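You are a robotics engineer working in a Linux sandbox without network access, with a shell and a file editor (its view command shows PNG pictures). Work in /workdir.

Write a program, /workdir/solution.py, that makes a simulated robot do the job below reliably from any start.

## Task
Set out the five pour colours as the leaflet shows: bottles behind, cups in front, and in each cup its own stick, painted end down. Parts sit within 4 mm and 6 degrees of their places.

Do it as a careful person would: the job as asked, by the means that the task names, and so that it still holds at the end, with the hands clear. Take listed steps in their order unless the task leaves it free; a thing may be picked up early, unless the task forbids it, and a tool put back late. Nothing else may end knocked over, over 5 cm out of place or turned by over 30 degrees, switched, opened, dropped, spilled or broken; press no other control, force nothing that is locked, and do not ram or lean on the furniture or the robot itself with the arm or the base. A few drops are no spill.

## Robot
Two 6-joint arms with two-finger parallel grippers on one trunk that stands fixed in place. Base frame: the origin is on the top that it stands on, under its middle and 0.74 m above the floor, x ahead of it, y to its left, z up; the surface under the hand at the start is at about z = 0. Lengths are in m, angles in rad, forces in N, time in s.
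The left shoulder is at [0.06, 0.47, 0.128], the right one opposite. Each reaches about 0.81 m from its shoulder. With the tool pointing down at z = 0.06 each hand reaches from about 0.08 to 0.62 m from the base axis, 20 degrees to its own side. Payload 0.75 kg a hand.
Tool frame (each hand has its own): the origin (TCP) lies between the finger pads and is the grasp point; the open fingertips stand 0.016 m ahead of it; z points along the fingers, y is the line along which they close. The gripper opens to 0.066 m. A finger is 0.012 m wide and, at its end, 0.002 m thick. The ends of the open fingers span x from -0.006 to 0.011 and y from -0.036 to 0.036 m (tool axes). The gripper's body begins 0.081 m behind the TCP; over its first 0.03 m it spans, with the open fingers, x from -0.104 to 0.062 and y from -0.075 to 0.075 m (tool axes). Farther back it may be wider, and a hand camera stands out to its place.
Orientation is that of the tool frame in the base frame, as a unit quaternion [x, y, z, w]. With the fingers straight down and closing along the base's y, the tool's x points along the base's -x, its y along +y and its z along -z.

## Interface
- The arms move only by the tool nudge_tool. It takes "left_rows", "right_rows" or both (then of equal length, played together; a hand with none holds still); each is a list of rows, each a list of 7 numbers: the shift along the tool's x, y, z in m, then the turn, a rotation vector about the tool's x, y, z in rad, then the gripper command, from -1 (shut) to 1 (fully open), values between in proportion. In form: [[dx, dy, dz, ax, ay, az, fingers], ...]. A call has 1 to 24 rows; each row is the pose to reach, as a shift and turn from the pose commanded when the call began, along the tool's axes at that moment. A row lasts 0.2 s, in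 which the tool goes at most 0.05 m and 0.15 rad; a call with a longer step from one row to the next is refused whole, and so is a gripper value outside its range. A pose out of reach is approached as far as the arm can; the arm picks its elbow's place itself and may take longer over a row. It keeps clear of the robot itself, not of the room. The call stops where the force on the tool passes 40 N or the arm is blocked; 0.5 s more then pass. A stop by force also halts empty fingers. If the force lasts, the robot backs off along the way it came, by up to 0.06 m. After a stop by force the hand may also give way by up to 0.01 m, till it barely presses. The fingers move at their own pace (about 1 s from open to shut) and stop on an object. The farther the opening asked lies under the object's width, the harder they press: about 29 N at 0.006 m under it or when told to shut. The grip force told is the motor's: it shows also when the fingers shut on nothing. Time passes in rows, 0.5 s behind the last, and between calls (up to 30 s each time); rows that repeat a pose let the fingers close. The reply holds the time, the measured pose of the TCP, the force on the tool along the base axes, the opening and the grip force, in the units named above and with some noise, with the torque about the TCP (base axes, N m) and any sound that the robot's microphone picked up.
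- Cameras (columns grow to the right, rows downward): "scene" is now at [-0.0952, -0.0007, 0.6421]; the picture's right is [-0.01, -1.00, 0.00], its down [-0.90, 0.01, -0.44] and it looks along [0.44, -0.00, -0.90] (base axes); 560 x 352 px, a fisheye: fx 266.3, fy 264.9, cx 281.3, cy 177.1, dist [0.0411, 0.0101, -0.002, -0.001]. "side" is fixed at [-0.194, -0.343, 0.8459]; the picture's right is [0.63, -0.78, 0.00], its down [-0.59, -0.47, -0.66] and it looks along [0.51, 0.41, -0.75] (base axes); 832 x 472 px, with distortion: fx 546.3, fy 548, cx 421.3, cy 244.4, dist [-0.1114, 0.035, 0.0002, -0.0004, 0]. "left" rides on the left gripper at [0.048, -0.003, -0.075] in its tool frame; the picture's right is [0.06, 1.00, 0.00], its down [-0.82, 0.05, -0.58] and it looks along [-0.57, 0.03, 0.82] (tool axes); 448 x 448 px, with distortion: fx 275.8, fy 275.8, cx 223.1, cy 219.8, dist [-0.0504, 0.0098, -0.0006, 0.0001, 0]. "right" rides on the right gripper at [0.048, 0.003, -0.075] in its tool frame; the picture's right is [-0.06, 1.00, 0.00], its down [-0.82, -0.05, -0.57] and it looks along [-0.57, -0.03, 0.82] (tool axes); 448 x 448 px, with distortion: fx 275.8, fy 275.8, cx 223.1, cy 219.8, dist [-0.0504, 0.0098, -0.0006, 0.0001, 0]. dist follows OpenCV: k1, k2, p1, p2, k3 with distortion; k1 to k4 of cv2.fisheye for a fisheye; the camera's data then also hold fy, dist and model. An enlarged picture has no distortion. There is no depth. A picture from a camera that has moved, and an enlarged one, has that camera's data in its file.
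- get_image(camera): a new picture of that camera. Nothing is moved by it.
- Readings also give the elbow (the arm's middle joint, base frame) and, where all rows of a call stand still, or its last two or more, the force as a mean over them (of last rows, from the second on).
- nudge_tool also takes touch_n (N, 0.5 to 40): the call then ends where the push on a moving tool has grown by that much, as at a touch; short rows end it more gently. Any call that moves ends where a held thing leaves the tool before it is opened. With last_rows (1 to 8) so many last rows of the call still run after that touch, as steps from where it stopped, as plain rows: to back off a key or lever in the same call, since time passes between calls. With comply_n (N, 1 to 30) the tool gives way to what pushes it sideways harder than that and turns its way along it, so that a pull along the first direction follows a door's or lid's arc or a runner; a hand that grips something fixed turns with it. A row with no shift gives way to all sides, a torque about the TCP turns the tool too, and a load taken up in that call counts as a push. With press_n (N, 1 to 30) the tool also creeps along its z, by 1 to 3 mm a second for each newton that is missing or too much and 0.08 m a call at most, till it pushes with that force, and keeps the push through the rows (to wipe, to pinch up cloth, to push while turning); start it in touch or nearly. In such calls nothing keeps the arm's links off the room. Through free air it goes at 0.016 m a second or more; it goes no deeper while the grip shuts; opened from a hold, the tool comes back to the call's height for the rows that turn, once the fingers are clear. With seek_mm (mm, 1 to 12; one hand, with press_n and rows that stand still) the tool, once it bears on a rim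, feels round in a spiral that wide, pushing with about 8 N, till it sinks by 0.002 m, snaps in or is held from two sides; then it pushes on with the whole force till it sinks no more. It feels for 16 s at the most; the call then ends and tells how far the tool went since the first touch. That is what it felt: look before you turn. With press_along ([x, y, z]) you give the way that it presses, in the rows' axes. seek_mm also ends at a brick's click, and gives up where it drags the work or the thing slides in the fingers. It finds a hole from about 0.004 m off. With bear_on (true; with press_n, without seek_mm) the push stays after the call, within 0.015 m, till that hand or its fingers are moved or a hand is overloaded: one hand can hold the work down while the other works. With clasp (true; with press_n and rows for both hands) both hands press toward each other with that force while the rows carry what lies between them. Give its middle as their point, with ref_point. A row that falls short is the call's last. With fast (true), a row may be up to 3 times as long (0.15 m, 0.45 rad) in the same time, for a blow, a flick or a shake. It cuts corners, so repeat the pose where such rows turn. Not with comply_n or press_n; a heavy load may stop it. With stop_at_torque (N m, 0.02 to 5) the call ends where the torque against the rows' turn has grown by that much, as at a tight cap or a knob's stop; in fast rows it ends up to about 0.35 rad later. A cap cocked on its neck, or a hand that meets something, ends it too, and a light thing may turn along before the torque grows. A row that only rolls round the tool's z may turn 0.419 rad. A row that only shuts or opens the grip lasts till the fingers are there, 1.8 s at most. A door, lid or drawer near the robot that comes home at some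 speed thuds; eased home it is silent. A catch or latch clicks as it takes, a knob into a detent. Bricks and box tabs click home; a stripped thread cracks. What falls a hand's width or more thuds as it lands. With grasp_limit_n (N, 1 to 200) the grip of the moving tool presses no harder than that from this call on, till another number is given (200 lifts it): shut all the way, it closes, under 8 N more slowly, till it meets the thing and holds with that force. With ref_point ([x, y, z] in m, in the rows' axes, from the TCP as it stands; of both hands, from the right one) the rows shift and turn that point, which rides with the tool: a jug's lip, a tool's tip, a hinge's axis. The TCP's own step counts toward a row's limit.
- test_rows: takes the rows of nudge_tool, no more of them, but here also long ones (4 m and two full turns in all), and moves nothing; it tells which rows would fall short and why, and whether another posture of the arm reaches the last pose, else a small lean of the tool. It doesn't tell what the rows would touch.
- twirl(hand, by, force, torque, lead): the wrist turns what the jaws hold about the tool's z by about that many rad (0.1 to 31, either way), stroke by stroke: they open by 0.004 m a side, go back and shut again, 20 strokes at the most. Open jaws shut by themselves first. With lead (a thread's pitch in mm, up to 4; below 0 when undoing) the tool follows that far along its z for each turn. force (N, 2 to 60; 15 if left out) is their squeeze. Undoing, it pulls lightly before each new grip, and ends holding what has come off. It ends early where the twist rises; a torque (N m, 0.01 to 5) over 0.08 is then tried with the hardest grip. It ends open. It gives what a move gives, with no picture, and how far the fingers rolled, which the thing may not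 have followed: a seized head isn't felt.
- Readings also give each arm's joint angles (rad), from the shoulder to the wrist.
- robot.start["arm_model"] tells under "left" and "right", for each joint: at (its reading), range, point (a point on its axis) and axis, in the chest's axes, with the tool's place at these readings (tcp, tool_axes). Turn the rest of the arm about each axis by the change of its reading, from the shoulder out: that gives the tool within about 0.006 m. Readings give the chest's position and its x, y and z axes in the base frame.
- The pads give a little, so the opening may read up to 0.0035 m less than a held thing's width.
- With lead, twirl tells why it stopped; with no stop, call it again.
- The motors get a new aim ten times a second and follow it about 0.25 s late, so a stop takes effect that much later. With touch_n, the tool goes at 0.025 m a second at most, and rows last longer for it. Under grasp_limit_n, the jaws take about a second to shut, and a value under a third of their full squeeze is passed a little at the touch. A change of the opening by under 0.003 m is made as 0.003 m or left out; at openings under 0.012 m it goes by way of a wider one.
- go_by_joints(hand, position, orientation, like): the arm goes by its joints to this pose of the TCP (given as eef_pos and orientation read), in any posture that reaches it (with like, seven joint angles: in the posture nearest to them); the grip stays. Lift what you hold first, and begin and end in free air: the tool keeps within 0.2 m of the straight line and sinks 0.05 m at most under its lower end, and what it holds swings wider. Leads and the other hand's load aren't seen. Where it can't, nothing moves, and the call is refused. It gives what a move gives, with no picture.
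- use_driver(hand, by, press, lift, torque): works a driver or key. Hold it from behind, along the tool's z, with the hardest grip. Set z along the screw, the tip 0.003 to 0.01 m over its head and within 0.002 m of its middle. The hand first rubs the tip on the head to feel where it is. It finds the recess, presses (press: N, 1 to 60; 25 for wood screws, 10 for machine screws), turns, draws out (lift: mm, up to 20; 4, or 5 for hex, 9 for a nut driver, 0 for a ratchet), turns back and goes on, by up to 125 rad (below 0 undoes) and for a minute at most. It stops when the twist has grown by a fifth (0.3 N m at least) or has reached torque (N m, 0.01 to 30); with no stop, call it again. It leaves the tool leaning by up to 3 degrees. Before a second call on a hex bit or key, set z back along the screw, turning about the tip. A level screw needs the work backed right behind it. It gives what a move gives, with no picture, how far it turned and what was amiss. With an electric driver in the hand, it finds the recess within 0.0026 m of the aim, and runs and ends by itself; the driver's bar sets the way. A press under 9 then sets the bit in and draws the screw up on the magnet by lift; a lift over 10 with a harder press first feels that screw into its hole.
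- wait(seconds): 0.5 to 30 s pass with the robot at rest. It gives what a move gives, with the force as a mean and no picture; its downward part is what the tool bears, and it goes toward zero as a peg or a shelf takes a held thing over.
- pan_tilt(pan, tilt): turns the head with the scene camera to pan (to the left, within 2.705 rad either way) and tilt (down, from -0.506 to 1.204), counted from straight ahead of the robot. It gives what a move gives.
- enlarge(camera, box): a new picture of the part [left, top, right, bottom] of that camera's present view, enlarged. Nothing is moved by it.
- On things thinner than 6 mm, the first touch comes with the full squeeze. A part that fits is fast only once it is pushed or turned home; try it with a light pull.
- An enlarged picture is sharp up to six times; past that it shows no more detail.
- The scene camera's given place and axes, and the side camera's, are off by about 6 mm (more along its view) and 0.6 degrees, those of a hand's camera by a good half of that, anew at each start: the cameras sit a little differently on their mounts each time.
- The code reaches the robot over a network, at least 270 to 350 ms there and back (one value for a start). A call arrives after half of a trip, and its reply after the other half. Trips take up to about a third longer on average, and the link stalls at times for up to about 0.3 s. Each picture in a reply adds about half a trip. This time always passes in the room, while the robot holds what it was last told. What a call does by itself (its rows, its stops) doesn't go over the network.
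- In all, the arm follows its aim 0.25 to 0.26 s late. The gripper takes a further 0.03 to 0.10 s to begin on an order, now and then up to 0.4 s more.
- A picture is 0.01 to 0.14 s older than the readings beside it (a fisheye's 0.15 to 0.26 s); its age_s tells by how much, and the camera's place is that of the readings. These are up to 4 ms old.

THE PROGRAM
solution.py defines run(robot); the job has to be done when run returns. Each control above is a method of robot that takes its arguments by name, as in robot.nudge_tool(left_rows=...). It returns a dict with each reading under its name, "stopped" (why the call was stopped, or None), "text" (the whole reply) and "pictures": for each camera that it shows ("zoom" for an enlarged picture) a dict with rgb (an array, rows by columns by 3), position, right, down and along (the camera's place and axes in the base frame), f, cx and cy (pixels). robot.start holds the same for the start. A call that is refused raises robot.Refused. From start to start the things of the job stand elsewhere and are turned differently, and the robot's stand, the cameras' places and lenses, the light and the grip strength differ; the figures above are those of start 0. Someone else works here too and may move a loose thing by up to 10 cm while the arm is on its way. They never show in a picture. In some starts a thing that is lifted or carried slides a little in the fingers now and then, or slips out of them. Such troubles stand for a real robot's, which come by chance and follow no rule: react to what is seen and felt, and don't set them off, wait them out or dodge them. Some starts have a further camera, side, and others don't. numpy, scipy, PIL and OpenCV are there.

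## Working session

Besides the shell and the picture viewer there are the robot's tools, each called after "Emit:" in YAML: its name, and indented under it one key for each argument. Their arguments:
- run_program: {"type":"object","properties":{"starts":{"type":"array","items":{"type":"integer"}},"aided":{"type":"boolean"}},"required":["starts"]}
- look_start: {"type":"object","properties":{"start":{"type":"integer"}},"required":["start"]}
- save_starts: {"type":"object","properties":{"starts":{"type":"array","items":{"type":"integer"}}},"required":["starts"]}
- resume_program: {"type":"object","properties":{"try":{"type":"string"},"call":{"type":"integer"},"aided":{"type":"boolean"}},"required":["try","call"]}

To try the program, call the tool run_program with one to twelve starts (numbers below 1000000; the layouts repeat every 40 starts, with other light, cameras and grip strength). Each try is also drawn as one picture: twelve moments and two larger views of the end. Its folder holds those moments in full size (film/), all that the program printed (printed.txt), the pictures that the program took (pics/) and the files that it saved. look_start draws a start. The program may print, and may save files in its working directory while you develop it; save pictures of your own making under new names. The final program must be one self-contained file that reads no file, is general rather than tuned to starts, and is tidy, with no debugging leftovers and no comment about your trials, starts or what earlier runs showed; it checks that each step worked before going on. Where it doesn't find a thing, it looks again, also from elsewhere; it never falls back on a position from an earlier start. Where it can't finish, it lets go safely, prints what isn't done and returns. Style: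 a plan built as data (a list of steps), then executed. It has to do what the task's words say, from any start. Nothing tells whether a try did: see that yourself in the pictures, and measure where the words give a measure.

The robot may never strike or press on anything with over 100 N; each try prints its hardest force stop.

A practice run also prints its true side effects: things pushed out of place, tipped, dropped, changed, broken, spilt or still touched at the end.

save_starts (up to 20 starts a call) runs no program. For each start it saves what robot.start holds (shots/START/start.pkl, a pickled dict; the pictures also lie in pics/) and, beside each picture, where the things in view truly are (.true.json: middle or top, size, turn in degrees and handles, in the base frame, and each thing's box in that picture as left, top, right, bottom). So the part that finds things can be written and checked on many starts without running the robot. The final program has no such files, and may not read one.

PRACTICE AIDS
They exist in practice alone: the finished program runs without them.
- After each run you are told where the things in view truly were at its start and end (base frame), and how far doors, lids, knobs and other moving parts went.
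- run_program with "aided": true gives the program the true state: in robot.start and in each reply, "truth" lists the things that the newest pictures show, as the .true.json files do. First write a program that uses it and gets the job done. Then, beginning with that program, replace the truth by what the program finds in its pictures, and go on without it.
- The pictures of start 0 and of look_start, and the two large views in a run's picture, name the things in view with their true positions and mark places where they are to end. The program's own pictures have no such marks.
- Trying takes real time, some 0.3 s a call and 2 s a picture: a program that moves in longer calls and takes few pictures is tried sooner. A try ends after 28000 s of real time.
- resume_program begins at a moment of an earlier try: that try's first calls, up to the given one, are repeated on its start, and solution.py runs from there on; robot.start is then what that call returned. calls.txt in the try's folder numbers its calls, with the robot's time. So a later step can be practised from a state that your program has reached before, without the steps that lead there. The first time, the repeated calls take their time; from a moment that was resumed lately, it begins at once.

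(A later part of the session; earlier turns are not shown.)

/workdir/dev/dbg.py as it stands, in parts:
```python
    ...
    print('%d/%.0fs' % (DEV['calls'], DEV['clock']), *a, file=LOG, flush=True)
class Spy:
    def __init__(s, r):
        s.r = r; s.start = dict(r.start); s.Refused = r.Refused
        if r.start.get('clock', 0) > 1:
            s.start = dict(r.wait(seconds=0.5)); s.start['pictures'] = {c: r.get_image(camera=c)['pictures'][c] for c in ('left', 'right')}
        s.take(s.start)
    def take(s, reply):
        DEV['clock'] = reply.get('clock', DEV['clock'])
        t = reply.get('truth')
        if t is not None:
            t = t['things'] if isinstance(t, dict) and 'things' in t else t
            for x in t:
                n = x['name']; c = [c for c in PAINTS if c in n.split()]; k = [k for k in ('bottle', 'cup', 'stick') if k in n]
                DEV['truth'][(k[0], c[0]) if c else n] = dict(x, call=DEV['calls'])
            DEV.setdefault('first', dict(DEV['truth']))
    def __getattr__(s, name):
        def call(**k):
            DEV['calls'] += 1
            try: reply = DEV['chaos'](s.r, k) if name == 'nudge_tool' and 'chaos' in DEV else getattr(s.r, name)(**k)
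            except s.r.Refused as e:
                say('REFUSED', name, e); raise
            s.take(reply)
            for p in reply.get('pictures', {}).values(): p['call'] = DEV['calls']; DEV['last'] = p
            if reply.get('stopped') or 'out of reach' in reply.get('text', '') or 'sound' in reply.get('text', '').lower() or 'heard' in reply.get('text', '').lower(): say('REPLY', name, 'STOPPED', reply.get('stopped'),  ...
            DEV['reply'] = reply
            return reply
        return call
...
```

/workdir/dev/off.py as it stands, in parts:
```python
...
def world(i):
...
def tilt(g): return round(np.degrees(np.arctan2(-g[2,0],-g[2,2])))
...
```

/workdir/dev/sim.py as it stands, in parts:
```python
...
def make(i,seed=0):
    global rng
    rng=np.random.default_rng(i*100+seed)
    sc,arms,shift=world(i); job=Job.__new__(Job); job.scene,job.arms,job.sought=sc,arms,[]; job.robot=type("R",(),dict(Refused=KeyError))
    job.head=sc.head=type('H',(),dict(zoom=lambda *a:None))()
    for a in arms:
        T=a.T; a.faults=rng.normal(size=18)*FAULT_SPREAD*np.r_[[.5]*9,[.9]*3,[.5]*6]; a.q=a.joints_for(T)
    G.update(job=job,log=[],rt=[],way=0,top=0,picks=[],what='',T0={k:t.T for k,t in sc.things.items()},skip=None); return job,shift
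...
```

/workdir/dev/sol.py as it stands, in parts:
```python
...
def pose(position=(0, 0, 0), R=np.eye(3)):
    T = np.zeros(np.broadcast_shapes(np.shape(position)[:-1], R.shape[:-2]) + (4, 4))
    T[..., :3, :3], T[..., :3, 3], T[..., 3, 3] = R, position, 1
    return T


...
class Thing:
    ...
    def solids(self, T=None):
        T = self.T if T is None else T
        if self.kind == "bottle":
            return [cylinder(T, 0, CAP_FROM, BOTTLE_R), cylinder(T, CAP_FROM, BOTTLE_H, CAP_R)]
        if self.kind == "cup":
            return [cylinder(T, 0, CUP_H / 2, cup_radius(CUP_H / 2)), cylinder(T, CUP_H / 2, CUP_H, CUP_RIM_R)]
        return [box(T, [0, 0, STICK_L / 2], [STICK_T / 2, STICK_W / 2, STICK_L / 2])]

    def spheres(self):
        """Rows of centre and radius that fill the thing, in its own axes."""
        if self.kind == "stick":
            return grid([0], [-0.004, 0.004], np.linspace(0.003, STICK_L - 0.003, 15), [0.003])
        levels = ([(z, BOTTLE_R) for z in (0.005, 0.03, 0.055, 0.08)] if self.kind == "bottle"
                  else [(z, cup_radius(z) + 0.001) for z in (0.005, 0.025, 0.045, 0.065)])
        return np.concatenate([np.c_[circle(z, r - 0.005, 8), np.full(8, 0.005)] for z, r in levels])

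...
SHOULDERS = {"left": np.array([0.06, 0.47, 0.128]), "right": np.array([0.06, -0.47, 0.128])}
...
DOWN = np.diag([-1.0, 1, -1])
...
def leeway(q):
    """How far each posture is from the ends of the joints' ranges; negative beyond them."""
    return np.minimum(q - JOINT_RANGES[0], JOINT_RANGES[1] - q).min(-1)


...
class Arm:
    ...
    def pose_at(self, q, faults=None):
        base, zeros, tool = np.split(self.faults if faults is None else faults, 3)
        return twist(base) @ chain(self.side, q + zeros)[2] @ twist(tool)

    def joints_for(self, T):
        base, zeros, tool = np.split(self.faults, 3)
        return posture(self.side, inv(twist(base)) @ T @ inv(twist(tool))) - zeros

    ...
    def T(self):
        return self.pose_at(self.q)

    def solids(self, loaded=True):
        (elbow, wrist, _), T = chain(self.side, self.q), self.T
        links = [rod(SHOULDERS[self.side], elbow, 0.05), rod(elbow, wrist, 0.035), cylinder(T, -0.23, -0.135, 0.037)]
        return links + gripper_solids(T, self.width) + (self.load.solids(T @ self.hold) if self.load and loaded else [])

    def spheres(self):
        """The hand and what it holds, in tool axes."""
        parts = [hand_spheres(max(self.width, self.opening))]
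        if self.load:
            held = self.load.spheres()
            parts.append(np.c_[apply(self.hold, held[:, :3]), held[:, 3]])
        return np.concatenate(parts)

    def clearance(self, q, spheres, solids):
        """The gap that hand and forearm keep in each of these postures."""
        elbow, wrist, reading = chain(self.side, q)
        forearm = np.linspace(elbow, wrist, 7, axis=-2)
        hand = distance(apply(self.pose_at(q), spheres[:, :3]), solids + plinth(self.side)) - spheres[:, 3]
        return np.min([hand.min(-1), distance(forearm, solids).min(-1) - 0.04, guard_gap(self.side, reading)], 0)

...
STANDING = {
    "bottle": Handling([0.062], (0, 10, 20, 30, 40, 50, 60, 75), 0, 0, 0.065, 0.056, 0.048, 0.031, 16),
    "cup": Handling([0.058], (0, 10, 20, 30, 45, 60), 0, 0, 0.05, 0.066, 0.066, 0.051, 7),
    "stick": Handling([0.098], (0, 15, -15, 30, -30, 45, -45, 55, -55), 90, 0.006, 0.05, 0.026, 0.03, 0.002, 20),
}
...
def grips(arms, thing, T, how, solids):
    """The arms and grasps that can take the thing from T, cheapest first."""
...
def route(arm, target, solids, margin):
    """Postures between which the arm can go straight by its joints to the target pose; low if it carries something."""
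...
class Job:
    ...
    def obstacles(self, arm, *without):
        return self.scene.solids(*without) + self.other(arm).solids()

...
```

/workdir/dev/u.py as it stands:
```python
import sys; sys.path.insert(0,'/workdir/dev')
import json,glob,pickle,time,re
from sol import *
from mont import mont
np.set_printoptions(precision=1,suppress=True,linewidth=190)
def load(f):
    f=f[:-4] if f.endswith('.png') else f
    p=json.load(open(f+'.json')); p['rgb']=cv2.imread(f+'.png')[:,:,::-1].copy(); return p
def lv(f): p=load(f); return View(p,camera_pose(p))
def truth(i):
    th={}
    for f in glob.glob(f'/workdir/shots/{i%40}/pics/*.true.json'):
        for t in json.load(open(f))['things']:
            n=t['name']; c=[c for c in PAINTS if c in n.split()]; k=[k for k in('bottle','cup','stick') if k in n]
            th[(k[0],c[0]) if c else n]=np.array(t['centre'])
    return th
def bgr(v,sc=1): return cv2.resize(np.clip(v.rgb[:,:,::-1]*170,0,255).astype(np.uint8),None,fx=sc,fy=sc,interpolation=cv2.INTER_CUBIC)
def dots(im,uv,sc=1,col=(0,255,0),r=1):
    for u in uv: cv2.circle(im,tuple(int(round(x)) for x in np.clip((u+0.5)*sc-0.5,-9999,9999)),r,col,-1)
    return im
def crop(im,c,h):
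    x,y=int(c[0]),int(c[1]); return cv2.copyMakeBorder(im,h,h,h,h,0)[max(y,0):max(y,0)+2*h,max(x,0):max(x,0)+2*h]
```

```bash
cd /workdir/dev; cat > t2.py <<'E'
from sim import *
job,shift=make(24,0); sc=job.scene; th=sc.things['bottle','teal']; print(th.T[:3,3]*1e3, sc.card[:3,3]*1e3)
for k,t in sc.things.items():
    if k[0]=='bottle': print(k,t.T[:3,3]*1e3)
for c in grips(job.arms,th,th.T,STANDING['bottle'],sc.solids(th)): print(c.arm.side,tilt(c.grasp),c.cost,leeway(c.arm.joints_for(th.T@c.grasp)))
R=pickle.load(open('/workdir/runs/020_start24/rec.pkl','rb')); e=R[20]; print(e['card'][:3,3]*1e3,{k:(T[:3,3]*1e3).round() for k,T in e['things'].items() if k[0]=='bottle'})
E
python3 t2.py
```

```text
[ 587. -163.    0.] [545.  51.   0.]
('bottle', 'copper') [ 163. -207.    0.]
('bottle', 'teal') [ 587. -163.    0.]
('bottle', 'violet') [ 245. -294.    0.]
('bottle', 'berry') [ 325. -195.    0.]
('bottle', 'gold') [ 447. -295.    0.]
right 20 4.451482094138301 0.31039775610717424
right 30 4.704536125180587 0.4127256095422883
right 40 4.718329748016946 0.4093424106222941
right 50 5.481318070079652 0.3002187145368666
right 60 6.929094635237933 0.3092720959538648
right 75 8.923660823451309 0.31085677638038667
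[562.1 133.2  -0. ] {('bottle', 'copper'): array([ 158., -209.,    0.]), ('bottle', 'teal'): array([ 581., -162.,    0.]), ('bottle', 'violet'): array([ 241., -296.,    0.]), ('bottle', 'berry'): array([ 320., -196.,    0.]), ('bottle', 'gold'): array([ 440., -296.,    0.])}
```

Emit:
run_program:
  starts: [24,5,19,25,26,27,28,29]
  aided: true

```text
start 24: the program ran to its end; ended at 1044 s after 476 calls; force stops 0; side effects: none; picture: runs/022_start24/film.png
truly, at the start (base frame, m): sealed copper bottle middle [0.163, -0.207, 0.052], turned 110.0 degrees; copper class cup middle [0.395, 0.351, 0.035], turned -65.0 degrees; copper tipped stick middle [0.455, -0.182, 0.063], turned -90.0 degrees; sealed teal bottle middle [0.587, -0.163, 0.052], turned 142.0 degrees; teal class cup middle [0.485, 0.346, 0.035], turned -1.0 degrees; teal tipped stick middle [0.455, -0.062, 0.063], turned -90.0 degrees; sealed violet bottle middle [0.245, -0.294, 0.052], turned -113.0 degrees; violet class cup middle [0.501, 0.214, 0.035], turned 76.0 degrees; violet tipped stick middle [0.455, -0.222, 0.063], turned -90.0 degrees; sealed berry bottle middle [0.325, -0.195, 0.052], turned -90.0 degrees; berry class cup middle [0.185, 0.328, 0.035], turned 124.0 degrees; berry tipped stick middle [0.455, -0.098, 0.063], turned -90.0 degrees; sealed gold bottle middle [0.447, -0.295, 0.052], turned -76.0 degrees; gold class cup middle [0.282, 0.382, 0.035], turned -155.0 degrees; gold tipped stick middle [0.455, -0.142, 0.063], turned -90.0 degrees; kitchen roll middle [0.72, 0.6, 0.115], turned -70.0 degrees
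truly, at the end (base frame, m): sealed copper bottle middle [0.332, 0.21, 0.064], turned 110.0 degrees; copper class cup middle [0.262, 0.209, 0.047], turned -94.0 degrees; copper tipped stick middle [0.261, 0.225, 0.068], turned 1.0 degrees; sealed teal bottle middle [0.333, 0.129, 0.064], turned -168.0 degrees; teal class cup middle [0.261, 0.128, 0.047], turned -31.0 degrees; teal tipped stick middle [0.258, 0.143, 0.067], turned 7.0 degrees; sealed violet bottle middle [0.333, 0.05, 0.064], turned -103.0 degrees; violet class cup middle [0.261, 0.049, 0.047], turned 55.0 degrees; violet tipped stick middle [0.261, 0.063, 0.067], turned 3.0 degrees; sealed berry bottle middle [0.333, -0.03, 0.064], turned -80.0 degrees; berry class cup middle [0.261, -0.03, 0.047], turned 125.0 degrees; berry tipped stick middle [0.262, -0.015, 0.067], turned 179.0 degrees; sealed gold bottle middle [0.333, -0.109, 0.064], turned -66.0 degrees; gold class cup middle [0.26, -0.112, 0.047], turned 175.0 degrees; gold tipped stick middle [0.258, -0.097, 0.067], turned -174.0 degrees
berry stick: the right arm finds no clear way
berry stick: there is no open place to put the berry stick down
calls 476 real 857

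start 5: the program ran to its end; ended at 994 s after 468 calls; force stops 0; side effects: none; picture: runs/022_start5/film.png
truly, at the start (base frame, m): sealed copper bottle middle [0.186, -0.197, 0.052], turned -33.0 degrees; copper class cup middle [0.422, 0.435, 0.035], turned -92.0 degrees; copper tipped stick middle [0.455, -0.083, 0.063], turned -90.0 degrees; sealed teal bottle middle [0.446, -0.244, 0.052], turned -36.0 degrees; teal class cup middle [0.399, 0.53, 0.035], turned -40.0 degrees; teal tipped stick middle [0.455, 0.037, 0.063], turned -90.0 degrees; sealed violet bottle middle [0.342, -0.101, 0.052], turned -47.0 degrees; violet class cup middle [0.442, 0.34, 0.035], turned 57.0 degrees; violet tipped stick middle [0.455, -0.123, 0.063], turned -90.0 degrees; sealed berry bottle middle [0.188, -0.135, 0.052], turned -64.0 degrees; berry class cup middle [0.255, 0.447, 0.035], turned 143.0 degrees; berry tipped stick middle [0.455, 0.002, 0.063], turned -90.0 degrees; sealed gold bottle middle [0.26, -0.198, 0.052], turned -45.0 degrees; gold class cup middle [0.307, 0.556, 0.035], turned -171.0 degrees; gold tipped stick middle [0.455, -0.043, 0.063], turned -90.0 degrees; kitchen roll middle [0.72, 0.7, 0.115], turned -70.0 degrees
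truly, at the end (base frame, m): sealed copper bottle middle [0.333, 0.31, 0.064], turned -23.0 degrees; copper class cup middle [0.262, 0.309, 0.047], turned -132.0 degrees; copper tipped stick middle [0.26, 0.322, 0.066], turned -178.0 degrees; sealed teal bottle middle [0.333, 0.229, 0.064], turned -26.0 degrees; teal class cup middle [0.261, 0.229, 0.047], turned -80.0 degrees; teal tipped stick middle [0.26, 0.244, 0.068], turned 4.0 degrees; sealed violet bottle middle [0.333, 0.149, 0.064], turned -27.0 degrees; violet class cup middle [0.261, 0.148, 0.047], turned 48.0 degrees; violet tipped stick middle [0.26, 0.163, 0.067], turned -178.0 degrees; sealed berry bottle middle [0.333, 0.069, 0.064], turned -44.0 degrees; berry class cup middle [0.261, 0.068, 0.047], turned 99.0 degrees; berry tipped stick middle [0.26, 0.084, 0.068], turned 4.0 degrees; sealed gold bottle middle [0.332, -0.009, 0.064], turned -35.0 degrees; gold class cup middle [0.261, -0.011, 0.047], turned 139.0 degrees; gold tipped stick middle [0.259, 0.004, 0.067], turned 5.0 degrees
gold bottle: the gold bottle does not go down
calls 468 real 794

start 19: the program ran to its end; ended at 1104 s after 504 calls; force stops 0; side effects: none; picture: runs/022_start19/film.png
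truly, at the start (base frame, m): sealed copper bottle middle [0.265, -0.35, 0.052], turned -128.0 degrees; copper class cup middle [0.473, 0.319, 0.035], turned -88.0 degrees; copper tipped stick middle [0.455, -0.183, 0.063], turned -90.0 degrees; sealed teal bottle middle [0.545, -0.252, 0.052], turned -128.0 degrees; teal class cup middle [0.364, 0.491, 0.035], turned -39.0 degrees; teal tipped stick middle [0.455, -0.063, 0.063], turned -90.0 degrees; sealed violet bottle middle [0.399, -0.184, 0.052], turned -98.0 degrees; violet class cup middle [0.503, 0.185, 0.035], turned 147.0 degrees; violet tipped stick middle [0.455, -0.223, 0.063], turned -90.0 degrees; sealed berry bottle middle [0.151, -0.176, 0.052], turned -95.0 degrees; berry class cup middle [0.2, 0.324, 0.035], turned -93.0 degrees; berry tipped stick middle [0.455, -0.098, 0.063], turned -90.0 degrees; sealed gold bottle middle [0.383, -0.332, 0.052], turned 68.0 degrees; gold class cup middle [0.217, 0.423, 0.035], turned 62.0 degrees; gold tipped stick middle [0.455, -0.143, 0.063], turned -90.0 degrees; kitchen roll middle [0.72, 0.6, 0.115], turned -70.0 degrees
truly, at the end (base frame, m): sealed copper bottle middle [0.333, 0.209, 0.064], turned -119.0 degrees; copper class cup middle [0.261, 0.209, 0.047], turned -117.0 degrees; copper tipped stick middle [0.26, 0.224, 0.068], turned 180.0 degrees; sealed teal bottle middle [0.333, 0.13, 0.064], turned -160.0 degrees; teal class cup middle [0.26, 0.129, 0.047], turned -89.0 degrees; teal tipped stick middle [0.259, 0.144, 0.067], turned 3.0 degrees; sealed violet bottle middle [0.333, 0.05, 0.064], turned -58.0 degrees; violet class cup middle [0.261, 0.048, 0.047], turned 127.0 degrees; violet tipped stick middle [0.26, 0.063, 0.067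], turned 4.0 degrees; sealed berry bottle middle [0.333, -0.029, 0.064], turned -106.0 degrees; berry class cup middle [0.261, -0.031, 0.047], turned -93.0 degrees; berry tipped stick middle [0.261, -0.016, 0.067], turned 179.0 degrees; sealed gold bottle middle [0.333, -0.109, 0.064], turned 97.0 degrees; gold class cup middle [0.261, -0.111, 0.047], turned 172.0 degrees; gold tipped stick middle [0.259, -0.096, 0.067], turned -172.0 degrees
berry stick: the right arm finds no clear way
berry stick: there is no open place to put the berry stick down
calls 504 real 893

start 25: the program ran to its end; ended at 1116 s after 495 calls; force stops 0; side effects: none; picture: runs/022_start25/film.png
truly, at the start (base frame, m): sealed copper bottle middle [0.199, -0.219, 0.052], turned -132.0 degrees; copper class cup middle [0.401, 0.446, 0.035], turned -95.0 degrees; copper tipped stick middle [0.455, -0.083, 0.063], turned -90.0 degrees; sealed teal bottle middle [0.446, -0.242, 0.052], turned -135.0 degrees; teal class cup middle [0.398, 0.546, 0.035], turned -71.0 degrees; teal tipped stick middle [0.455, 0.037, 0.063], turned -90.0 degrees; sealed violet bottle middle [0.329, -0.164, 0.052], turned -95.0 degrees; violet class cup middle [0.478, 0.203, 0.035], turned 73.0 degrees; violet tipped stick middle [0.455, -0.123, 0.063], turned -90.0 degrees; sealed berry bottle middle [0.361, -0.1, 0.052], turned -44.0 degrees; berry class cup middle [0.264, 0.45, 0.035], turned 154.0 degrees; berry tipped stick middle [0.455, 0.002, 0.063], turned -90.0 degrees; sealed gold bottle middle [0.379, -0.23, 0.052], turned 113.0 degrees; gold class cup middle [0.202, 0.585, 0.035], turned 71.0 degrees; gold tipped stick middle [0.455, -0.043, 0.063], turned -90.0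 degrees; colours leaflet middle [0.705, 0.247, 0.133], turned -94.0 degrees
truly, at the end (base frame, m): sealed copper bottle middle [0.332, 0.309, 0.064], turned -152.0 degrees; copper class cup middle [0.261, 0.309, 0.047], turned -135.0 degrees; copper tipped stick middle [0.26, 0.324, 0.068], turned 3.0 degrees; sealed teal bottle middle [0.333, 0.229, 0.064], turned -115.0 degrees; teal class cup middle [0.261, 0.229, 0.047], turned -121.0 degrees; teal tipped stick middle [0.26, 0.244, 0.067], turned 3.0 degrees; sealed violet bottle middle [0.333, 0.149, 0.064], turned -155.0 degrees; violet class cup middle [0.261, 0.149, 0.047], turned 63.0 degrees; violet tipped stick middle [0.26, 0.164, 0.068], turned 3.0 degrees; sealed berry bottle middle [0.332, 0.07, 0.064], turned -34.0 degrees; berry class cup middle [0.262, 0.069, 0.047], turned 115.0 degrees; berry tipped stick middle [0.261, 0.084, 0.067], turned 2.0 degrees; sealed gold bottle middle [0.333, -0.009, 0.064], turned 132.0 degrees; gold class cup middle [0.261, -0.01, 0.047], turned 11.0 degrees; gold tipped stick middle [0.261, 0.003, 0.067], turned 1.0 degrees
calls 495 real 873

start 26: the program ran to its end; ended at 1054 s after 481 calls; force stops 0; side effects: none; picture: runs/022_start26/film.png
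truly, at the start (base frame, m): sealed copper bottle middle [0.179, -0.198, 0.052], turned -135.0 degrees; copper class cup middle [0.482, 0.379, 0.035], turned -85.0 degrees; copper tipped stick middle [0.455, -0.132, 0.063], turned -90.0 degrees; sealed teal bottle middle [0.491, -0.232, 0.052], turned -91.0 degrees; teal class cup middle [0.386, 0.49, 0.035], turned -11.0 degrees; teal tipped stick middle [0.455, -0.012, 0.063], turned -90.0 degrees; sealed violet bottle middle [0.352, -0.194, 0.052], turned -99.0 degrees; violet class cup middle [0.457, 0.216, 0.035], turned 11.0 degrees; violet tipped stick middle [0.455, -0.172, 0.063], turned -90.0 degrees; sealed berry bottle middle [0.183, -0.107, 0.052], turned -51.0 degrees; berry class cup middle [0.192, 0.362, 0.035], turned 85.0 degrees; berry tipped stick middle [0.455, -0.048, 0.063], turned -90.0 degrees; sealed gold bottle middle [0.226, -0.304, 0.052], turned 15.0 degrees; gold class cup middle [0.295, 0.356, 0.035], turned -174.0 degrees; gold tipped stick middle [0.455, -0.092, 0.063], turned -90.0 degrees; kitchen roll middle [0.72, 0.65, 0.115], turned -70.0 degrees
truly, at the end (base frame, m): sealed copper bottle middle [0.332, 0.26, 0.064], turned -125.0 degrees; copper class cup middle [0.261, 0.26, 0.047], turned -125.0 degrees; copper tipped stick middle [0.26, 0.275, 0.068], turned 4.0 degrees; sealed teal bottle middle [0.333, 0.18, 0.064], turned 39.0 degrees; teal class cup middle [0.262, 0.179, 0.047], turned -61.0 degrees; teal tipped stick middle [0.261, 0.194, 0.067], turned 3.0 degrees; sealed violet bottle middle [0.332, 0.1, 0.064], turned -40.0 degrees; violet class cup middle [0.261, 0.099, 0.047], turned -9.0 degrees; violet tipped stick middle [0.261, 0.114, 0.068],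 turned 0.0 degrees; sealed berry bottle middle [0.332, 0.02, 0.064], turned -33.0 degrees; berry class cup middle [0.26, 0.018, 0.047], turned 85.0 degrees; berry tipped stick middle [0.261, 0.033, 0.067], turned -1.0 degrees; sealed gold bottle middle [0.333, -0.06, 0.064], turned 25.0 degrees; gold class cup middle [0.26, -0.06, 0.047], turned 175.0 degrees; gold tipped stick middle [0.262, -0.044, 0.068], turned 177.0 degrees
calls 481 real 824

start 27: the program ran to its end; ended at 1082 s after 487 calls; force stops 0; side effects: none; picture: runs/022_start27/film.png
truly, at the start (base frame, m): sealed copper bottle middle [0.143, -0.247, 0.052], turned -69.0 degrees; copper class cup middle [0.383, 0.345, 0.035], turned -89.0 degrees; copper tipped stick middle [0.455, -0.183, 0.063], turned -90.0 degrees; sealed teal bottle middle [0.535, -0.309, 0.052], turned -67.0 degrees; teal class cup middle [0.471, 0.374, 0.035], turned 11.0 degrees; teal tipped stick middle [0.455, -0.063, 0.063], turned -90.0 degrees; sealed violet bottle middle [0.362, -0.255, 0.052], turned 47.0 degrees; violet class cup middle [0.423, 0.183, 0.035], turned -1.0 degrees; violet tipped stick middle [0.455, -0.223, 0.063], turned -90.0 degrees; sealed berry bottle middle [0.253, -0.244, 0.052], turned -88.0 degrees; berry class cup middle [0.197, 0.364, 0.035], turned 106.0 degrees; berry tipped stick middle [0.455, -0.098, 0.063], turned -90.0 degrees; sealed gold bottle middle [0.316, -0.331, 0.052], turned -103.0 degrees; gold class cup middle [0.344, 0.48, 0.035], turned 159.0 degrees; gold tipped stick middle [0.455, -0.143, 0.063], turned -90.0 degrees; kitchen roll middle [0.72, 0.6, 0.115], turned -70.0 degrees
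truly, at the end (base frame, m): sealed copper bottle middle [0.333, 0.209, 0.064], turned -99.0 degrees; copper class cup middle [0.26, 0.209, 0.047], turned -119.0 degrees; copper tipped stick middle [0.259, 0.224, 0.068], turned -180.0 degrees; sealed teal bottle middle [0.333, 0.129, 0.064], turned -76.0 degrees; teal class cup middle [0.26, 0.129, 0.047], turned -29.0 degrees; teal tipped stick middle [0.258, 0.144, 0.068], turned 4.0 degrees; sealed violet bottle middle [0.332, 0.051, 0.064], turned 77.0 degrees; violet class cup middle [0.261, 0.049, 0.047], turned -1.0 degrees; violet tipped stick middle [0.26, 0.064, 0.068], turned -179.0 degrees; sealed berry bottle middle [0.333, -0.029, 0.064], turned -78.0 degrees; berry class cup middle [0.261, -0.032, 0.047], turned 76.0 degrees; berry tipped stick middle [0.259, -0.017, 0.067], turned 7.0 degrees; sealed gold bottle middle [0.333, -0.11, 0.064], turned -83.0 degrees; gold class cup middle [0.26, -0.111, 0.047], turned 110.0 degrees; gold tipped stick middle [0.259, -0.096, 0.068], turned -176.0 degrees
calls 487 real 871

start 28: the program ran to its end; ended at 1066 s after 474 calls; force stops 0; side effects: none; picture: runs/022_start28/film.png
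truly, at the start (base frame, m): sealed copper bottle middle [0.161, -0.316, 0.052], turned -75.0 degrees; copper class cup middle [0.441, 0.338, 0.035], turned -116.0 degrees; copper tipped stick middle [0.455, -0.183, 0.063], turned -90.0 degrees; sealed teal bottle middle [0.487, -0.342, 0.052], turned -111.0 degrees; teal class cup middle [0.424, 0.475, 0.035], turned -21.0 degrees; teal tipped stick middle [0.455, -0.063, 0.063], turned -90.0 degrees; sealed violet bottle middle [0.385, -0.252, 0.052], turned 73.0 degrees; violet class cup middle [0.445, 0.234, 0.035], turned 44.0 degrees; violet tipped stick middle [0.455, -0.223, 0.063], turned -90.0 degrees; sealed berry bottle middle [0.162, -0.131, 0.052], turned -107.0 degrees; berry class cup middle [0.17, 0.319, 0.035], turned 98.0 degrees; berry tipped stick middle [0.455, -0.098, 0.063], turned -90.0 degrees; sealed gold bottle middle [0.288, -0.39, 0.052], turned 73.0 degrees; gold class cup middle [0.305, 0.431, 0.035], turned -60.0 degrees; gold tipped stick middle [0.455, -0.143, 0.063], turned -90.0 degrees; kitchen roll middle [0.72, 0.6, 0.115], turned -70.0 degrees
truly, at the end (base frame, m): sealed copper bottle middle [0.333, 0.209, 0.064], turned -95.0 degrees; copper class cup middle [0.26, 0.209, 0.047], turned -147.0 degrees; copper tipped stick middle [0.26, 0.224, 0.068], turned -179.0 degrees; sealed teal bottle middle [0.333, 0.129, 0.064], turned -90.0 degrees; teal class cup middle [0.26, 0.128, 0.047], turned -71.0 degrees; teal tipped stick middle [0.259, 0.143, 0.067], turned 1.0 degrees; sealed violet bottle middle [0.333, 0.05, 0.064], turned 104.0 degrees; violet class cup middle [0.26, 0.049, 0.047], turned 24.0 degrees; violet tipped stick middle [0.261, 0.064, 0.067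], turned 0.0 degrees; sealed berry bottle middle [0.332, -0.03, 0.064], turned -116.0 degrees; berry class cup middle [0.261, -0.031, 0.047], turned 98.0 degrees; berry tipped stick middle [0.26, -0.016, 0.067], turned 5.0 degrees; sealed gold bottle middle [0.333, -0.109, 0.064], turned 103.0 degrees; gold class cup middle [0.26, -0.111, 0.047], turned -100.0 degrees; gold tipped stick middle [0.258, -0.095, 0.068], turned -173.0 degrees
calls 474 real 855

start 29: the program ran to its end; ended at 1065 s after 501 calls; force stops 0; side effects: none; picture: runs/022_start29/film.png
truly, at the start (base frame, m): sealed copper bottle middle [0.286, -0.291, 0.052], turned -105.0 degrees; copper class cup middle [0.432, 0.351, 0.035], turned -92.0 degrees; copper tipped stick middle [0.455, -0.183, 0.063], turned -90.0 degrees; sealed teal bottle middle [0.391, -0.283, 0.052], turned -118.0 degrees; teal class cup middle [0.374, 0.443, 0.035], turned -37.0 degrees; teal tipped stick middle [0.455, -0.063, 0.063], turned -90.0 degrees; sealed violet bottle middle [0.368, -0.208, 0.052], turned -139.0 degrees; violet class cup middle [0.483, 0.178, 0.035], turned 15.0 degrees; violet tipped stick middle [0.455, -0.223, 0.063], turned -90.0 degrees; sealed berry bottle middle [0.397, -0.129, 0.052], turned -80.0 degrees; berry class cup middle [0.187, 0.332, 0.035], turned 43.0 degrees; berry tipped stick middle [0.455, -0.098, 0.063], turned -90.0 degrees; sealed gold bottle middle [0.275, -0.378, 0.052], turned -52.0 degrees; gold class cup middle [0.248, 0.458, 0.035], turned 31.0 degrees; gold tipped stick middle [0.455, -0.143, 0.063], turned -90.0 degrees; kitchen roll middle [0.72, 0.6, 0.115], turned -70.0 degrees
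truly, at the end (base frame, m): sealed copper bottle middle [0.332, 0.209, 0.064], turned -115.0 degrees; copper class cup middle [0.262, 0.209, 0.047], turned -122.0 degrees; copper tipped stick middle [0.262, 0.224, 0.068], turned 178.0 degrees; sealed teal bottle middle [0.333, 0.129, 0.064], turned -132.0 degrees; teal class cup middle [0.261, 0.129, 0.047], turned -77.0 degrees; teal tipped stick middle [0.26, 0.144, 0.067], turned 4.0 degrees; sealed violet bottle middle [0.333, 0.051, 0.064], turned -159.0 degrees; violet class cup middle [0.261, 0.048, 0.047], turned 7.0 degrees; violet tipped stick middle [0.261, 0.061, 0.065], turned -179.0 degrees; sealed berry bottle middle [0.332, -0.03, 0.064], turned -26.0 degrees; berry class cup middle [0.261, -0.032, 0.047], turned 44.0 degrees; berry tipped stick middle [0.261, -0.018, 0.067], turned 2.0 degrees; sealed gold bottle middle [0.333, -0.109, 0.064], turned -42.0 degrees; gold class cup middle [0.261, -0.111, 0.047], turned -9.0 degrees; gold tipped stick middle [0.259, -0.096, 0.068], turned -171.0 degrees
violet cup: the violet cup is not where it was
calls 501 real 870
```

```bash
cd /workdir/runs; for r in 022_start24 022_start19; do echo == $r; grep -n -B14 -A22 -m1 TROUBLE $r/log.txt | grep -v " fit " | cut -c1-170; done; echo; grep -B16 -A14 -m1 TROUBLE 022_start5/log.txt | cut -c1-170;  grep -B8 -A14 -m1 TROUBLE 022_start29/log.txt | cut -c1-170
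```

```text
== 022_start24
632-428/944s    hold True [  1.   -0.9   0.7  -0.7  -3.6 -16.5]
633-428/944s  HANDOVER right
634-430/954s    travel right [158.5  87.7 118.6] miss [ 2.7 -0.9  1.2  0.8  4.3 -0.9]
637-431/954s    hold True [-2.8  0.8 -1.7 -8.7 -1.5 14.4]
638-433/962s    travel left [149.8 115.4 216.6] miss [-1.  -0.7 -0.5  2.7  3.1 -2. ]
639-434/965s       glide l [ 1.2  0.4 -0.4  4.3 -1.4  4.9] F [-0.8 -0.6  3.3] w 25.7
640-434/965s       settle l [ 1.2  0.4 -0.4  4.3 -1.4  4.9] F [-0.8 -0.6  3.3] w 25.7
641-435/967s    fingers left 0.9 33.0 [ 0.1 -1.4  1.2]
642-436/969s    fingers right 29.7 0.0 [-0.4  0.4  1.7]
643-437/972s       glide r [-0.2 -1.1 -0.2 -1.3  2.2  1.2] F [ 3.3  8.  -1.7] w 29.7
644:437/972s TROUBLE the right arm finds no clear way
645-442/981s  SECURE the berry stick
648-443/981s    hold True [ -0.7  -0.5  -1.1   8.6   2.8 -12.5]
649-444/983s       glide l [ 0.2 -0.9  1.2 -1.4 -1.7 -2.3] F [-0.3  0.3 -4.2] w 0.9
650-445/986s       glide r [-0.4 -0.9  1.1 -0.4  5.4 -1.6] F [ 3.4  7.2 -2.9] w 29.7
651-445/986s   RECOVERED ['the berry stick', 'None']
652-445/986s TROUBLE there is no open place to put the berry stick down
653-450/993s  SECURE the berry stick
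656-451/993s    hold True [  0.1   0.3   0.5 -19.7  -3.4   6.8]
657-452/997s       glide r [-0.9 -0.7 -0.1  1.2  2.6  3.3] F [ 3.9  6.3 -1.8] w 29.7
658-452/997s   RECOVERED ['the berry stick', 'None']
659-452/997s  PLACE left the berry stick [252.9 -42.   17.9]
660-455/1008s    travel left [254.6  17.4 200.5] miss [-0.9 -0.6  0.4 -4.1  3.  -4.4]
663-457/1008s    hold True [-0.4  2.5  2.  -0.3 -8.1  7.3]
665-457/1008s    learn left False [ 0.  0.  0.  0.  0. -0.] [-6, -4, 0, -2, -11, 0, -2, 12, -1, 27, 15, 26, 0, 0, -1, 3, 2, 0]
666-458/1011s       glide l [-0.2 -0.  -2.  -0.9  1.   0.9] F [ 7.3 -9.4  2.3] w 0.9
== 022_start19
675-456/1002s    hold True [  1.9  -1.7  -0.6   3.8  52.5 -16.6]
676-456/1002s  HANDOVER right
677-458/1012s    travel right [160.6  88.4 119.6] miss [-0.3 -1.2  0.4 -1.4  4.9 -2.2]
680-459/1012s    hold True [-0.7  1.3 -0.2 -2.  -3.  14.3]
681-461/1021s    travel left [150.  114.6 212.4] miss [ 0.9 -0.1  1.9 -6.   2.1  0.4]
682-462/1024s       glide l [ 1.1 -0.4 -0.7 -4.9 -2.  -2. ] F [-0.9 -0.4  3.3] w 26.0
683-462/1024s       settle l [ 1.1 -0.4 -0.7 -4.9 -2.  -2. ] F [-0.9 -0.4  3.3] w 26.0
684-463/1026s    fingers left 1.1 20.7 [-1.   0.9  0.3]
685-464/1027s    fingers right 30.0 0.1 [-0.8 -2.6  1.7]
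686-465/1030s       glide r [-0.8 -0.2  0.9  5.3  4.8 -1.2] F [ 3.2  6.9 -3.4] w 30.0
687:465/1030s TROUBLE the right arm finds no clear way
688-470/1039s  SECURE the berry stick
691-471/1039s    hold True [-0.6  0.   0.1 -2.7 -3.7 -4.4]
692-472/1042s       glide l [ 0.3  0.1  0.9 -0.5  0.5  1. ] F [-0.3 -1.2 -4.4] w 1.1
693-473/1044s       glide r [-0.4 -0.9  0.5 -0.5  6.3 -2.9] F [ 3.7  7.7 -2.8] w 30.0
694-473/1044s   RECOVERED ['the berry stick', 'None']
695-473/1044s TROUBLE there is no open place to put the berry stick down
696-478/1052s  SECURE the berry stick
699-479/1052s    hold True [-0.5 -0.1 -0.6 -0.4 -1.5 -0.8]
700-480/1056s       glide r [-2.3 -1.1  1.2 -3.4  4.8  4.7] F [ 3.6  6.8 -3. ] w 30.0
701-480/1056s   RECOVERED ['the berry stick', 'None']
702-480/1056s  PLACE left the berry stick [258.4 -42.   17.9]
703-483/1066s    travel left [258.   17.9 199.8] miss [ 1.  -0.4  0.6 -1.3  8.9  0.3]
706-485/1066s    hold True [-0.2  3.1  1.4 -1.5 -3.5 19.4]
708-485/1066s    learn left False [ 0.  0.  0. -0. -0.  0.] [-5, -2, 2, -2, -1, 3, 0, 3, 2, 9, -10, 20, 1, 0, -1, -1, -1, 0]
709-486/1070s       glide l [ 0.2 -0.4  0.7 -1.9  2.6  7.1] F [-0.1 -0.5  2.3] w 1.1

162/365s    fit bottle_gold 67 0.46 moved [ 0.1  0.7  0.6 18.2 -5.9 -0. ] err [ 0.1  0.2 -1. ] tilt 1.0/2
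162/365s    fit bottle_gold 66 0.45 moved [ 0.1  0.5  0.8 17.  -8.7 -0.1] err [ 0.1  0.2 -1. ] tilt 1.0/2
162/365s    fit bottle_gold 66 0.45 moved [-0.2  0.4  0.2  6.6  0.8  0. ] err [-0.   0.2 -0.9] tilt 1.0/2
162/365s    hold True [ -2.2   0.6   0.4  -8.3 -18.7   0.1]
162/365s    fit tray_outline 123 0.69 moved [-0.1  0.1 -0.6 -3.5 19.1 -0.6] 
162/365s    learn right True [-0.1  0.2 -0.3  1.7 -1.5  1.3] [-10, 11, 0, 0, -2, -5, 1, 5, -2, 17, -54, -7, 1, 0, -2, -5, -11, 0]
163/368s       glide r [-0.2  0.3  2.   4.6  1.6  0. ] F [ -6.1 -12.4  -3.5] w 30.9
164/368s    fit bottle_gold 51 0.35 moved [ -0.6  -1.7  -0.  -20.4   4.8  -0.1] err [ 0.4 -1.  -1. ] tilt 1.5/1
164/368s    fit bottle_gold 68 0.47 moved [-0.2 -1.   0.8 -0.7 -4.2  0.1] err [ 0.3 -1.4 -0.6] tilt 1.4/1
164/368s    fit bottle_gold 68 0.47 moved [-0.2 -1.   0.8 -0.7 -4.2  0.1] err [ 0.3 -1.4 -0.6] tilt 1.4/1
164/368s    fit bottle_gold 69 0.47 moved [-0.3 -0.3  0.4  2.4  1.6 -0. ] err [ 0.3 -1.4 -0.6] tilt 1.4/1
164/368s    hold True [ 2.1 -0.6 -0.4  7.8 18.5 -0.1]
164/368s    fit tray_outline 118 0.69 moved [-1.2  0.9  0.1  4.4 18.5  5.1] 
164/368s    learn right True [-0.1 -0.1  0.1  0.6 -2.1  0. ] [-10, 10, -2, -4, -2, -5, 1, 2, -2, 17, -55, -7, 1, 0, -2, -5, -12, 0]
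165/370s       settle r [-0.   0.1  0.2 -6.5  2.4  0.8] F [ 8.8 13.5  0.8] w 30.9
166/372s       glide r [-0.9  0.  -6.8 -4.1  6.2 -0.5] F [ 1.1  2.1 14.8] w 30.9
166/372s TROUBLE the gold bottle does not go down
171/379s  SECURE the gold bottle
172/379s    fit bottle_gold 60 0.42 moved [  0.   -0.2  -0.  -25.1   7.2  -0.1] err [-0.5  0.2 -0.2] tilt 1.6/1
172/379s    fit bottle_gold 70 0.49 moved [-0.2  0.5  0.4 10.1 -2.2 -0.1] err [-0.5  0.3 -0. ] tilt 1.3/1
172/379s    fit bottle_gold 67 0.47 moved [ 0.1  0.9  0.4 13.5 -4.2 -0.2] err [-0.5  0.3 -0. ] tilt 1.3/1
172/379s    fit bottle_gold 71 0.49 moved [-0.4  0.5  0.2  7.3  3.7 -0.2] err [-0.6  0.3 -0.1] tilt 1.3/1
172/379s    hold True [-0.1  0.7 -0.1 -7.  20.1  0.3]
173/382s       glide r [-0.1  0.   0.7 -1.1  1.7  1.5] F [ 1.   1.8 -4.9] w 30.9
173/382s   RECOVERED ['None', 'the gold bottle']
173/382s  PLACE right the gold bottle [329.    2.6  12. ]
174/384s    travel right [332.1   4.6 115.9] miss [-0.1 -0.5  1.2  3.6  2.9 -1.3]
175/384s    fit bottle_gold 36 0.25 moved [ -1.1  -1.3  -0.1 -19.3  13.7  -0.2] err [-0.6 -0.1 -1.4] tilt 1.6/1
175/384s    fit bottle_gold 68 0.46 moved [  0.7   0.3  -0.    6.5 -10.5   0.1] err [-0.1  0.1 -1.2] tilt 0.5/1
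175/384s    fit bottle_gold 68 0.46 moved [  0.7   0.3  -0.    6.5 -10.5   0.1] err [-0.1  0.1 -1.2] tilt 0.5/1
175/384s    fit bottle_gold 60 0.41 moved [-0.5 -0.3  0.4  2.  -0.4  0. ] err [-1.1 -0.5 -1. ] tilt 1.4/1
253/538s    fit cup_violet 40 0.32 moved [  8.3   0.6  -7.5 103.8  74.5  93.4] err [ 18.7  -0.1 -14.8] tilt 69.4/0
253/538s    fit cup_violet 48 0.31 moved [ -4.1   0.6   5.   -0.1 -89.4 -48.5] err [-1.2 -0.9  8.1] tilt 31.3/0
253/538s    fit cup_violet 70 0.46 moved [  5.2   1.2  -4.4  22.2 -72.3   2.5] err [ 5.1  0.4 -2.1] tilt 14.8/0
253/538s    fit cup_violet 40 0.27 moved [  3.9   3.3   0.4  20.2 -43.7  19.5] err [ 3.  -0.8  0.8] tilt 38.8/0
253/538s    fit cup_violet 45 0.30 moved [  -1.7   -2.    -2.7   44.4   48.3 -102.7] err [-1.1 -0.4 -0.8] tilt 34.7/0
253/538s    fit cup_violet 61 0.40 moved [  4.7  -0.2  -5.2   1.4 -31.2  84. ] err [ 6.7 -1.3 -3.2] tilt 17.4/0
253/538s    fit cup_violet 44 0.29 moved [-17.3  -0.3  16.5  56.6 -29.8   7.5] err [-10.   -3.6  18.3] tilt 34.9/0
253/538s   REVIEW [('the violet cup', 'err [ 0.  -0.8  1.1] tilt 0.1/0')]
253/538s TROUBLE the violet cup is not where it was
259/552s       glide l [-0.3 -0.1  0.8  1.8  5.7 -0.1] F [ 0.5 -0.3 -4.7] w 66.1
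259/552s   RECOVERED ['None', 'None']
260/552s  PICK left the violet cup tilt 10 cost 0.5 [530.6  90.8   1.1] err [ 0.  -0.8  1.1] tilt 0.1/0
261/557s    travel left [526.2  92.8 107.7] miss [ 0.1  1.6  1.1  0.2  2.  -0.7]
263/557s    fit cup_violet 80 0.58 moved [ 0.9  0.  -1.8  7.1  8.   0. ] err [ 1.1  0.  -0.7] tilt 0.7/0
264/561s       glide l [ 0.4  0.1 -0.2 -0.1 -0.3  1.2] F [-0.4 -0.1  2.4] w 66.1
264/561s       settle l [ 0.4  0.1 -0.2 -0.1 -0.3  1.2] F [-0.4 -0.1  2.4] w 66.1
265/563s    fingers left 48.4 4.5 [ 8.5 -7.7  5. ]
266/565s       glide l [-0.5 -0.2 -0.6 -1.3  2.5 -0.2] F [ 0.4 -0.6 -4.4] w 48.4
267/565s    fit cup_violet 10 0.14 moved [  10.5   -6.1   12.4 -189.2 -228.5    1.7] err [ 30.8 -23.1 -13.8] tilt 62.2/0
267/565s    fit cup_violet 74 0.65 moved [ 0.4  0.1  0.3  0.8 -6.3 -0.1] err [-0.1  0.4 -0.4] tilt 0.5/0
267/565s    fit cup_violet 74 0.65 moved [ 0.4  0.1  0.3  0.8 -6.3 -0.1] err [-0.1  0.4 -0.4] tilt 0.5/0
267/565s    fit cup_violet 27 0.23 moved [  0.4  -0.7   5.8 -48.3 -49.8 -11.9] err [ 30.7 -22.8 -10.2] tilt 66.2/0
267/565s    hold True [-0.3  0.3 -0.7 -4.6 -4.3  0.8]
```

```bash
cd /workdir/dev; cat off.py | head -40; ls ../runs/022_start24/states | tail -4; grep -n "STEP\|HANDOVER\|PICK.*stick\|PLACE.*stick" ../runs/022_start24/log.txt | tail -22 | cut -c1-150
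```

```text
# offline world from truth
from u import *
import sol,os
class FakeRobot:
    def __init__(s,i): s.start=pickle.load(open(f'/workdir/shots/{i}/start.pkl','rb'))
def world(i):
    th=truth(i); sc=Scene(None); shift=th['stick','teal'][1]-0.037
    sc.tray=pose([0.2955,0.15+shift,0]); sc.rack=pose([0.455,-0.043+shift,0]); sc.order=list(PAINTS)
    for f in glob.glob(f'/workdir/shots/{i}/pics/*.true.json'):
        for t in json.load(open(f))['things']:
            if 'leaflet' in t['name']: sc.card=pose(np.array(t['centre'])*[1,1,0],about(Z,np.radians(t['yaw']+90)))@pose(-X*0.0965)
    if sc.card is None: sc.card=pose([0.545,0.15+shift,0])
    for k,t in sc.things.items(): t.T=pose(th[k]*[1,1,0]+Z*RACK_FLOOR*(k[0]=='stick')) if k in th else None
    r=FakeRobot(i); arms=[Arm(r,s) for s in('left','right')]
    for a in arms: a.q=a.joints_for(pose([0.25,0.52*np.sign(SHOULDERS[a.side][1]),0.28],DOWN))
    return sc,arms,shift
def goal_of(sc,kind,col):
    if kind=='stick': return Goal(sc.tray@pose(socket_centre('cup',col)+[0,-0.012,0.004],about(X,-STICK_LEAN)@about(Z,np.pi/2)),np.array([0,0.012,0.08]))
    return Goal(sc.tray@pose(socket_centre(kind,col)),Z*(RINGS[kind].top-BOARD_TOP+0.008))
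def tilt(g): return round(np.degrees(np.arctan2(-g[2,0],-g[2,2])))
if __name__=='__main__':
  for i in map(int,sys.argv[1:]):
    sc,arms,shift=world(i); print('layout',i,round(shift,2),[len(viewpoints(a,sc.tray,sc.solids(),5)) for a in arms]); t0=time.time()
    for kind,cols in(('bottle',(2,3,1,4,0)),('cup',(4,3,2,1,0)),('stick',(1,2,0,4,3))):
        o=[]
        for c in cols:
            t=sc.things[kind,sc.order[c]]; g=goal_of(sc,kind,c); S=sc.solids(t)
            if t.T is None: continue
            if 'S' in os.environ and kind!='stick': t.T=g.T; continue
            ch=transfer(arms,t,STANDING[kind],t.T,g,S); s='%s %s %s %.1f'%(t.colour[:3],ch.arm.side[0] if ch.cost<9e9 else '-',tilt(ch.grasp) if ch.cost<9e9 else '',ch.cost)
            if ch.cost>1.5:
                if kind=='stick':
                    a=transfer(arms[1:],t,GIVING,t.T,None,S)
                    if a.cost<9e9:
                        m,P=meeting(a.arm,inv(a.grasp),arms[0],g,S); s+=' H(%d %.1f %s %.1f %s)'%(tilt(a.grasp),a.cost,tilt(m.grasp) if P is not None else '',m.cost,None if P is None else (P[:3,3]*100).round().astype(int).tolist())
                    else: s+=' H none'
                else:
                    R=[]
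                    for sp in free_spots(t,g,S)[:2]:
                        a=transfer(arms,t,STANDING[kind],t.T,sp,S); b=transfer(arms,t,STANDING[kind],sp.T,g,S); R.append((a.cost+b.cost,a,b,sp))
316_stick_violet.pkl
357_stick_copper.pkl
394_stick_gold.pkl
419_stick_berry.pkl
311:207/464s STEP Step(kind='cup', colour='berry', column=3) real 348
347:229/508s STEP Step(kind='cup', colour='violet', column=2) real 382
383:248/545s STEP Step(kind='cup', colour='teal', column=1) real 418
419:267/584s STEP Step(kind='cup', colour='copper', column=0) real 451
455:286/619s STEP Step(kind='stick', colour='teal', column=1) real 479
458:290/626s  PICK left the teal stick tilt -45 cost 3.3 [449.7 -59.8   4.9] err [ 1.5 -0.5 -1.2] tilt 2.4/3
467:298/645s  PLACE left the teal stick [251.4 117.   17.9]
490:316/686s STEP Step(kind='stick', colour='violet', column=2) real 531
492:318/686s  PICK right the violet stick tilt 62 cost 3.1 [ 448.4 -219.1    5.5] err [-0.5  0.1 -0.5] tilt 2.5/3
501:325/704s  HANDOVER right
516:339/748s  PLACE left the violet stick [252.5  37.3  17.9]
539:357/784s STEP Step(kind='stick', colour='copper', column=0) real 626
541:359/784s  PICK right the copper stick tilt 62 cost 3.1 [ 447.  -178.4    5.7] err [-1.3  0.6 -0.4] tilt 2.7/3
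550:366/802s  HANDOVER right
565:379/844s  PLACE left the copper stick [251.2 197.5  17.9]
588:394/875s STEP Step(kind='stick', colour='gold', column=4) real 710
590:396/875s  PICK right the gold stick tilt 15 cost 2.0 [ 449.4 -139.8    5.3] err [ 0.  -0.3 -0.7] tilt 2.5/3
599:403/892s  PLACE right the gold stick [ 253.4 -123.6   17.9]
622:419/926s STEP Step(kind='stick', colour='berry', column=3) real 752
624:421/926s  PICK right the berry stick tilt 62 cost 3.2 [ 449.1 -100.3    4.9] err [ 0.1  0.5 -1.2] tilt 3.3/3
633:428/944s  HANDOVER right
659:452/997s  PLACE left the berry stick [252.9 -42.   17.9]
```

```bash
cd /workdir/dev; cat > st.py <<'E'
# rebuild a Job offline from a run's state file
from off import *
def job_of(run,state):
    d=pickle.load(open(f'/workdir/runs/{run}/states/{state}.pkl','rb')); sc,arms,_=world(0)
    job=Job.__new__(Job); job.scene,job.arms,job.sought=sc,arms,[]
    for a,x in zip(arms,d['arms']): vars(a).update(x)
    vars(sc).update(d['scene'])
    for k,T in d['things'].items(): sc.things[k].T=T
    return job
E
sed -i 's/^class Spy:/Sighting.__reduce__ = lambda s: (tuple, (tuple(s),))\nclass Spy:/' dbg.py
cat > t2.py <<'E'
from st import *
job=job_of('022_start24','419_stick_berry'); R=pickle.load(open('/workdir/runs/022_start24/rec.pkl','rb'))
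e=[e for e in R if e['kind']=='zoom' and e['picture']['call']==443][0]
for a,x in zip(job.arms,e['arms']): a.q,a.width,a.hold=x['q'],x['width'],x['hold']; a.opening=a.width; print(a.q*57.3,a.T[:3,3]*1e3,a.T[:3,2])
st=job.scene.things['stick','berry']; st.T=None; L,Rt=job.arms; L.load=st
T=pose(SHOULDERS['right'] * [0, 1.1, 0] + [0.25, 0, 0.28], DOWN)
S=job.obstacles(Rt); sp=Rt.spheres()
print('gap',Rt.clearance(Rt.q[None],sp,S)*1e3)
for i,s in enumerate(S):
    g=Rt.clearance(Rt.q[None],sp,[s])[0]
    if g<.035: print(i,len(S),s.T[:3,3]*1e3,s.half*1e3,s.radius,g*1e3)
for m in (.035,.022,.012):
    try: r=route(Rt,T,S,m); print(m,Rt.pose_at(r)[:,:3,3]*1e3)
    except Trouble as t: print(m,t)
E
python3 t2.py
```

```text
[-76.  -10.6 117.9   3.8  42.1 -14. ] [157.4  92.4 169.7] [ 0.2 -0.5 -0.9]
[  64.7   18.2  103.8   77.8   38.8 -105.8] [175.8  47.8 140.6] [-0.3  0.8 -0.5]
gap [27.5]
26 61 [252.6 -97.   68.6] [ 1.  7. 57.] 0.0 31.029871851205826
44 61 [156.   88.1 157.8] [6.8 2.4 5. ] 0.0 31.214882349967958
50 61 [161.2  90.3 157.8] [6.8 2.4 5. ] 0.0 31.10048613548279
58 61 [163.1  83.5 306.2] [36.5 26.  26.5] 0.0 27.47776284813881
60 61 [157.2  91.2 117.4] [ 1.  7. 57.] 0.0 28.318120828270914
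0.035 the right arm finds no clear way
0.022 [[ 175.8   47.8  140.6]
 [ 250.  -517.   305. ]
 [ 250.  -517.   280. ]]
0.012 [[ 175.8   47.8  140.6]
 [ 250.  -517.   280. ]]
```

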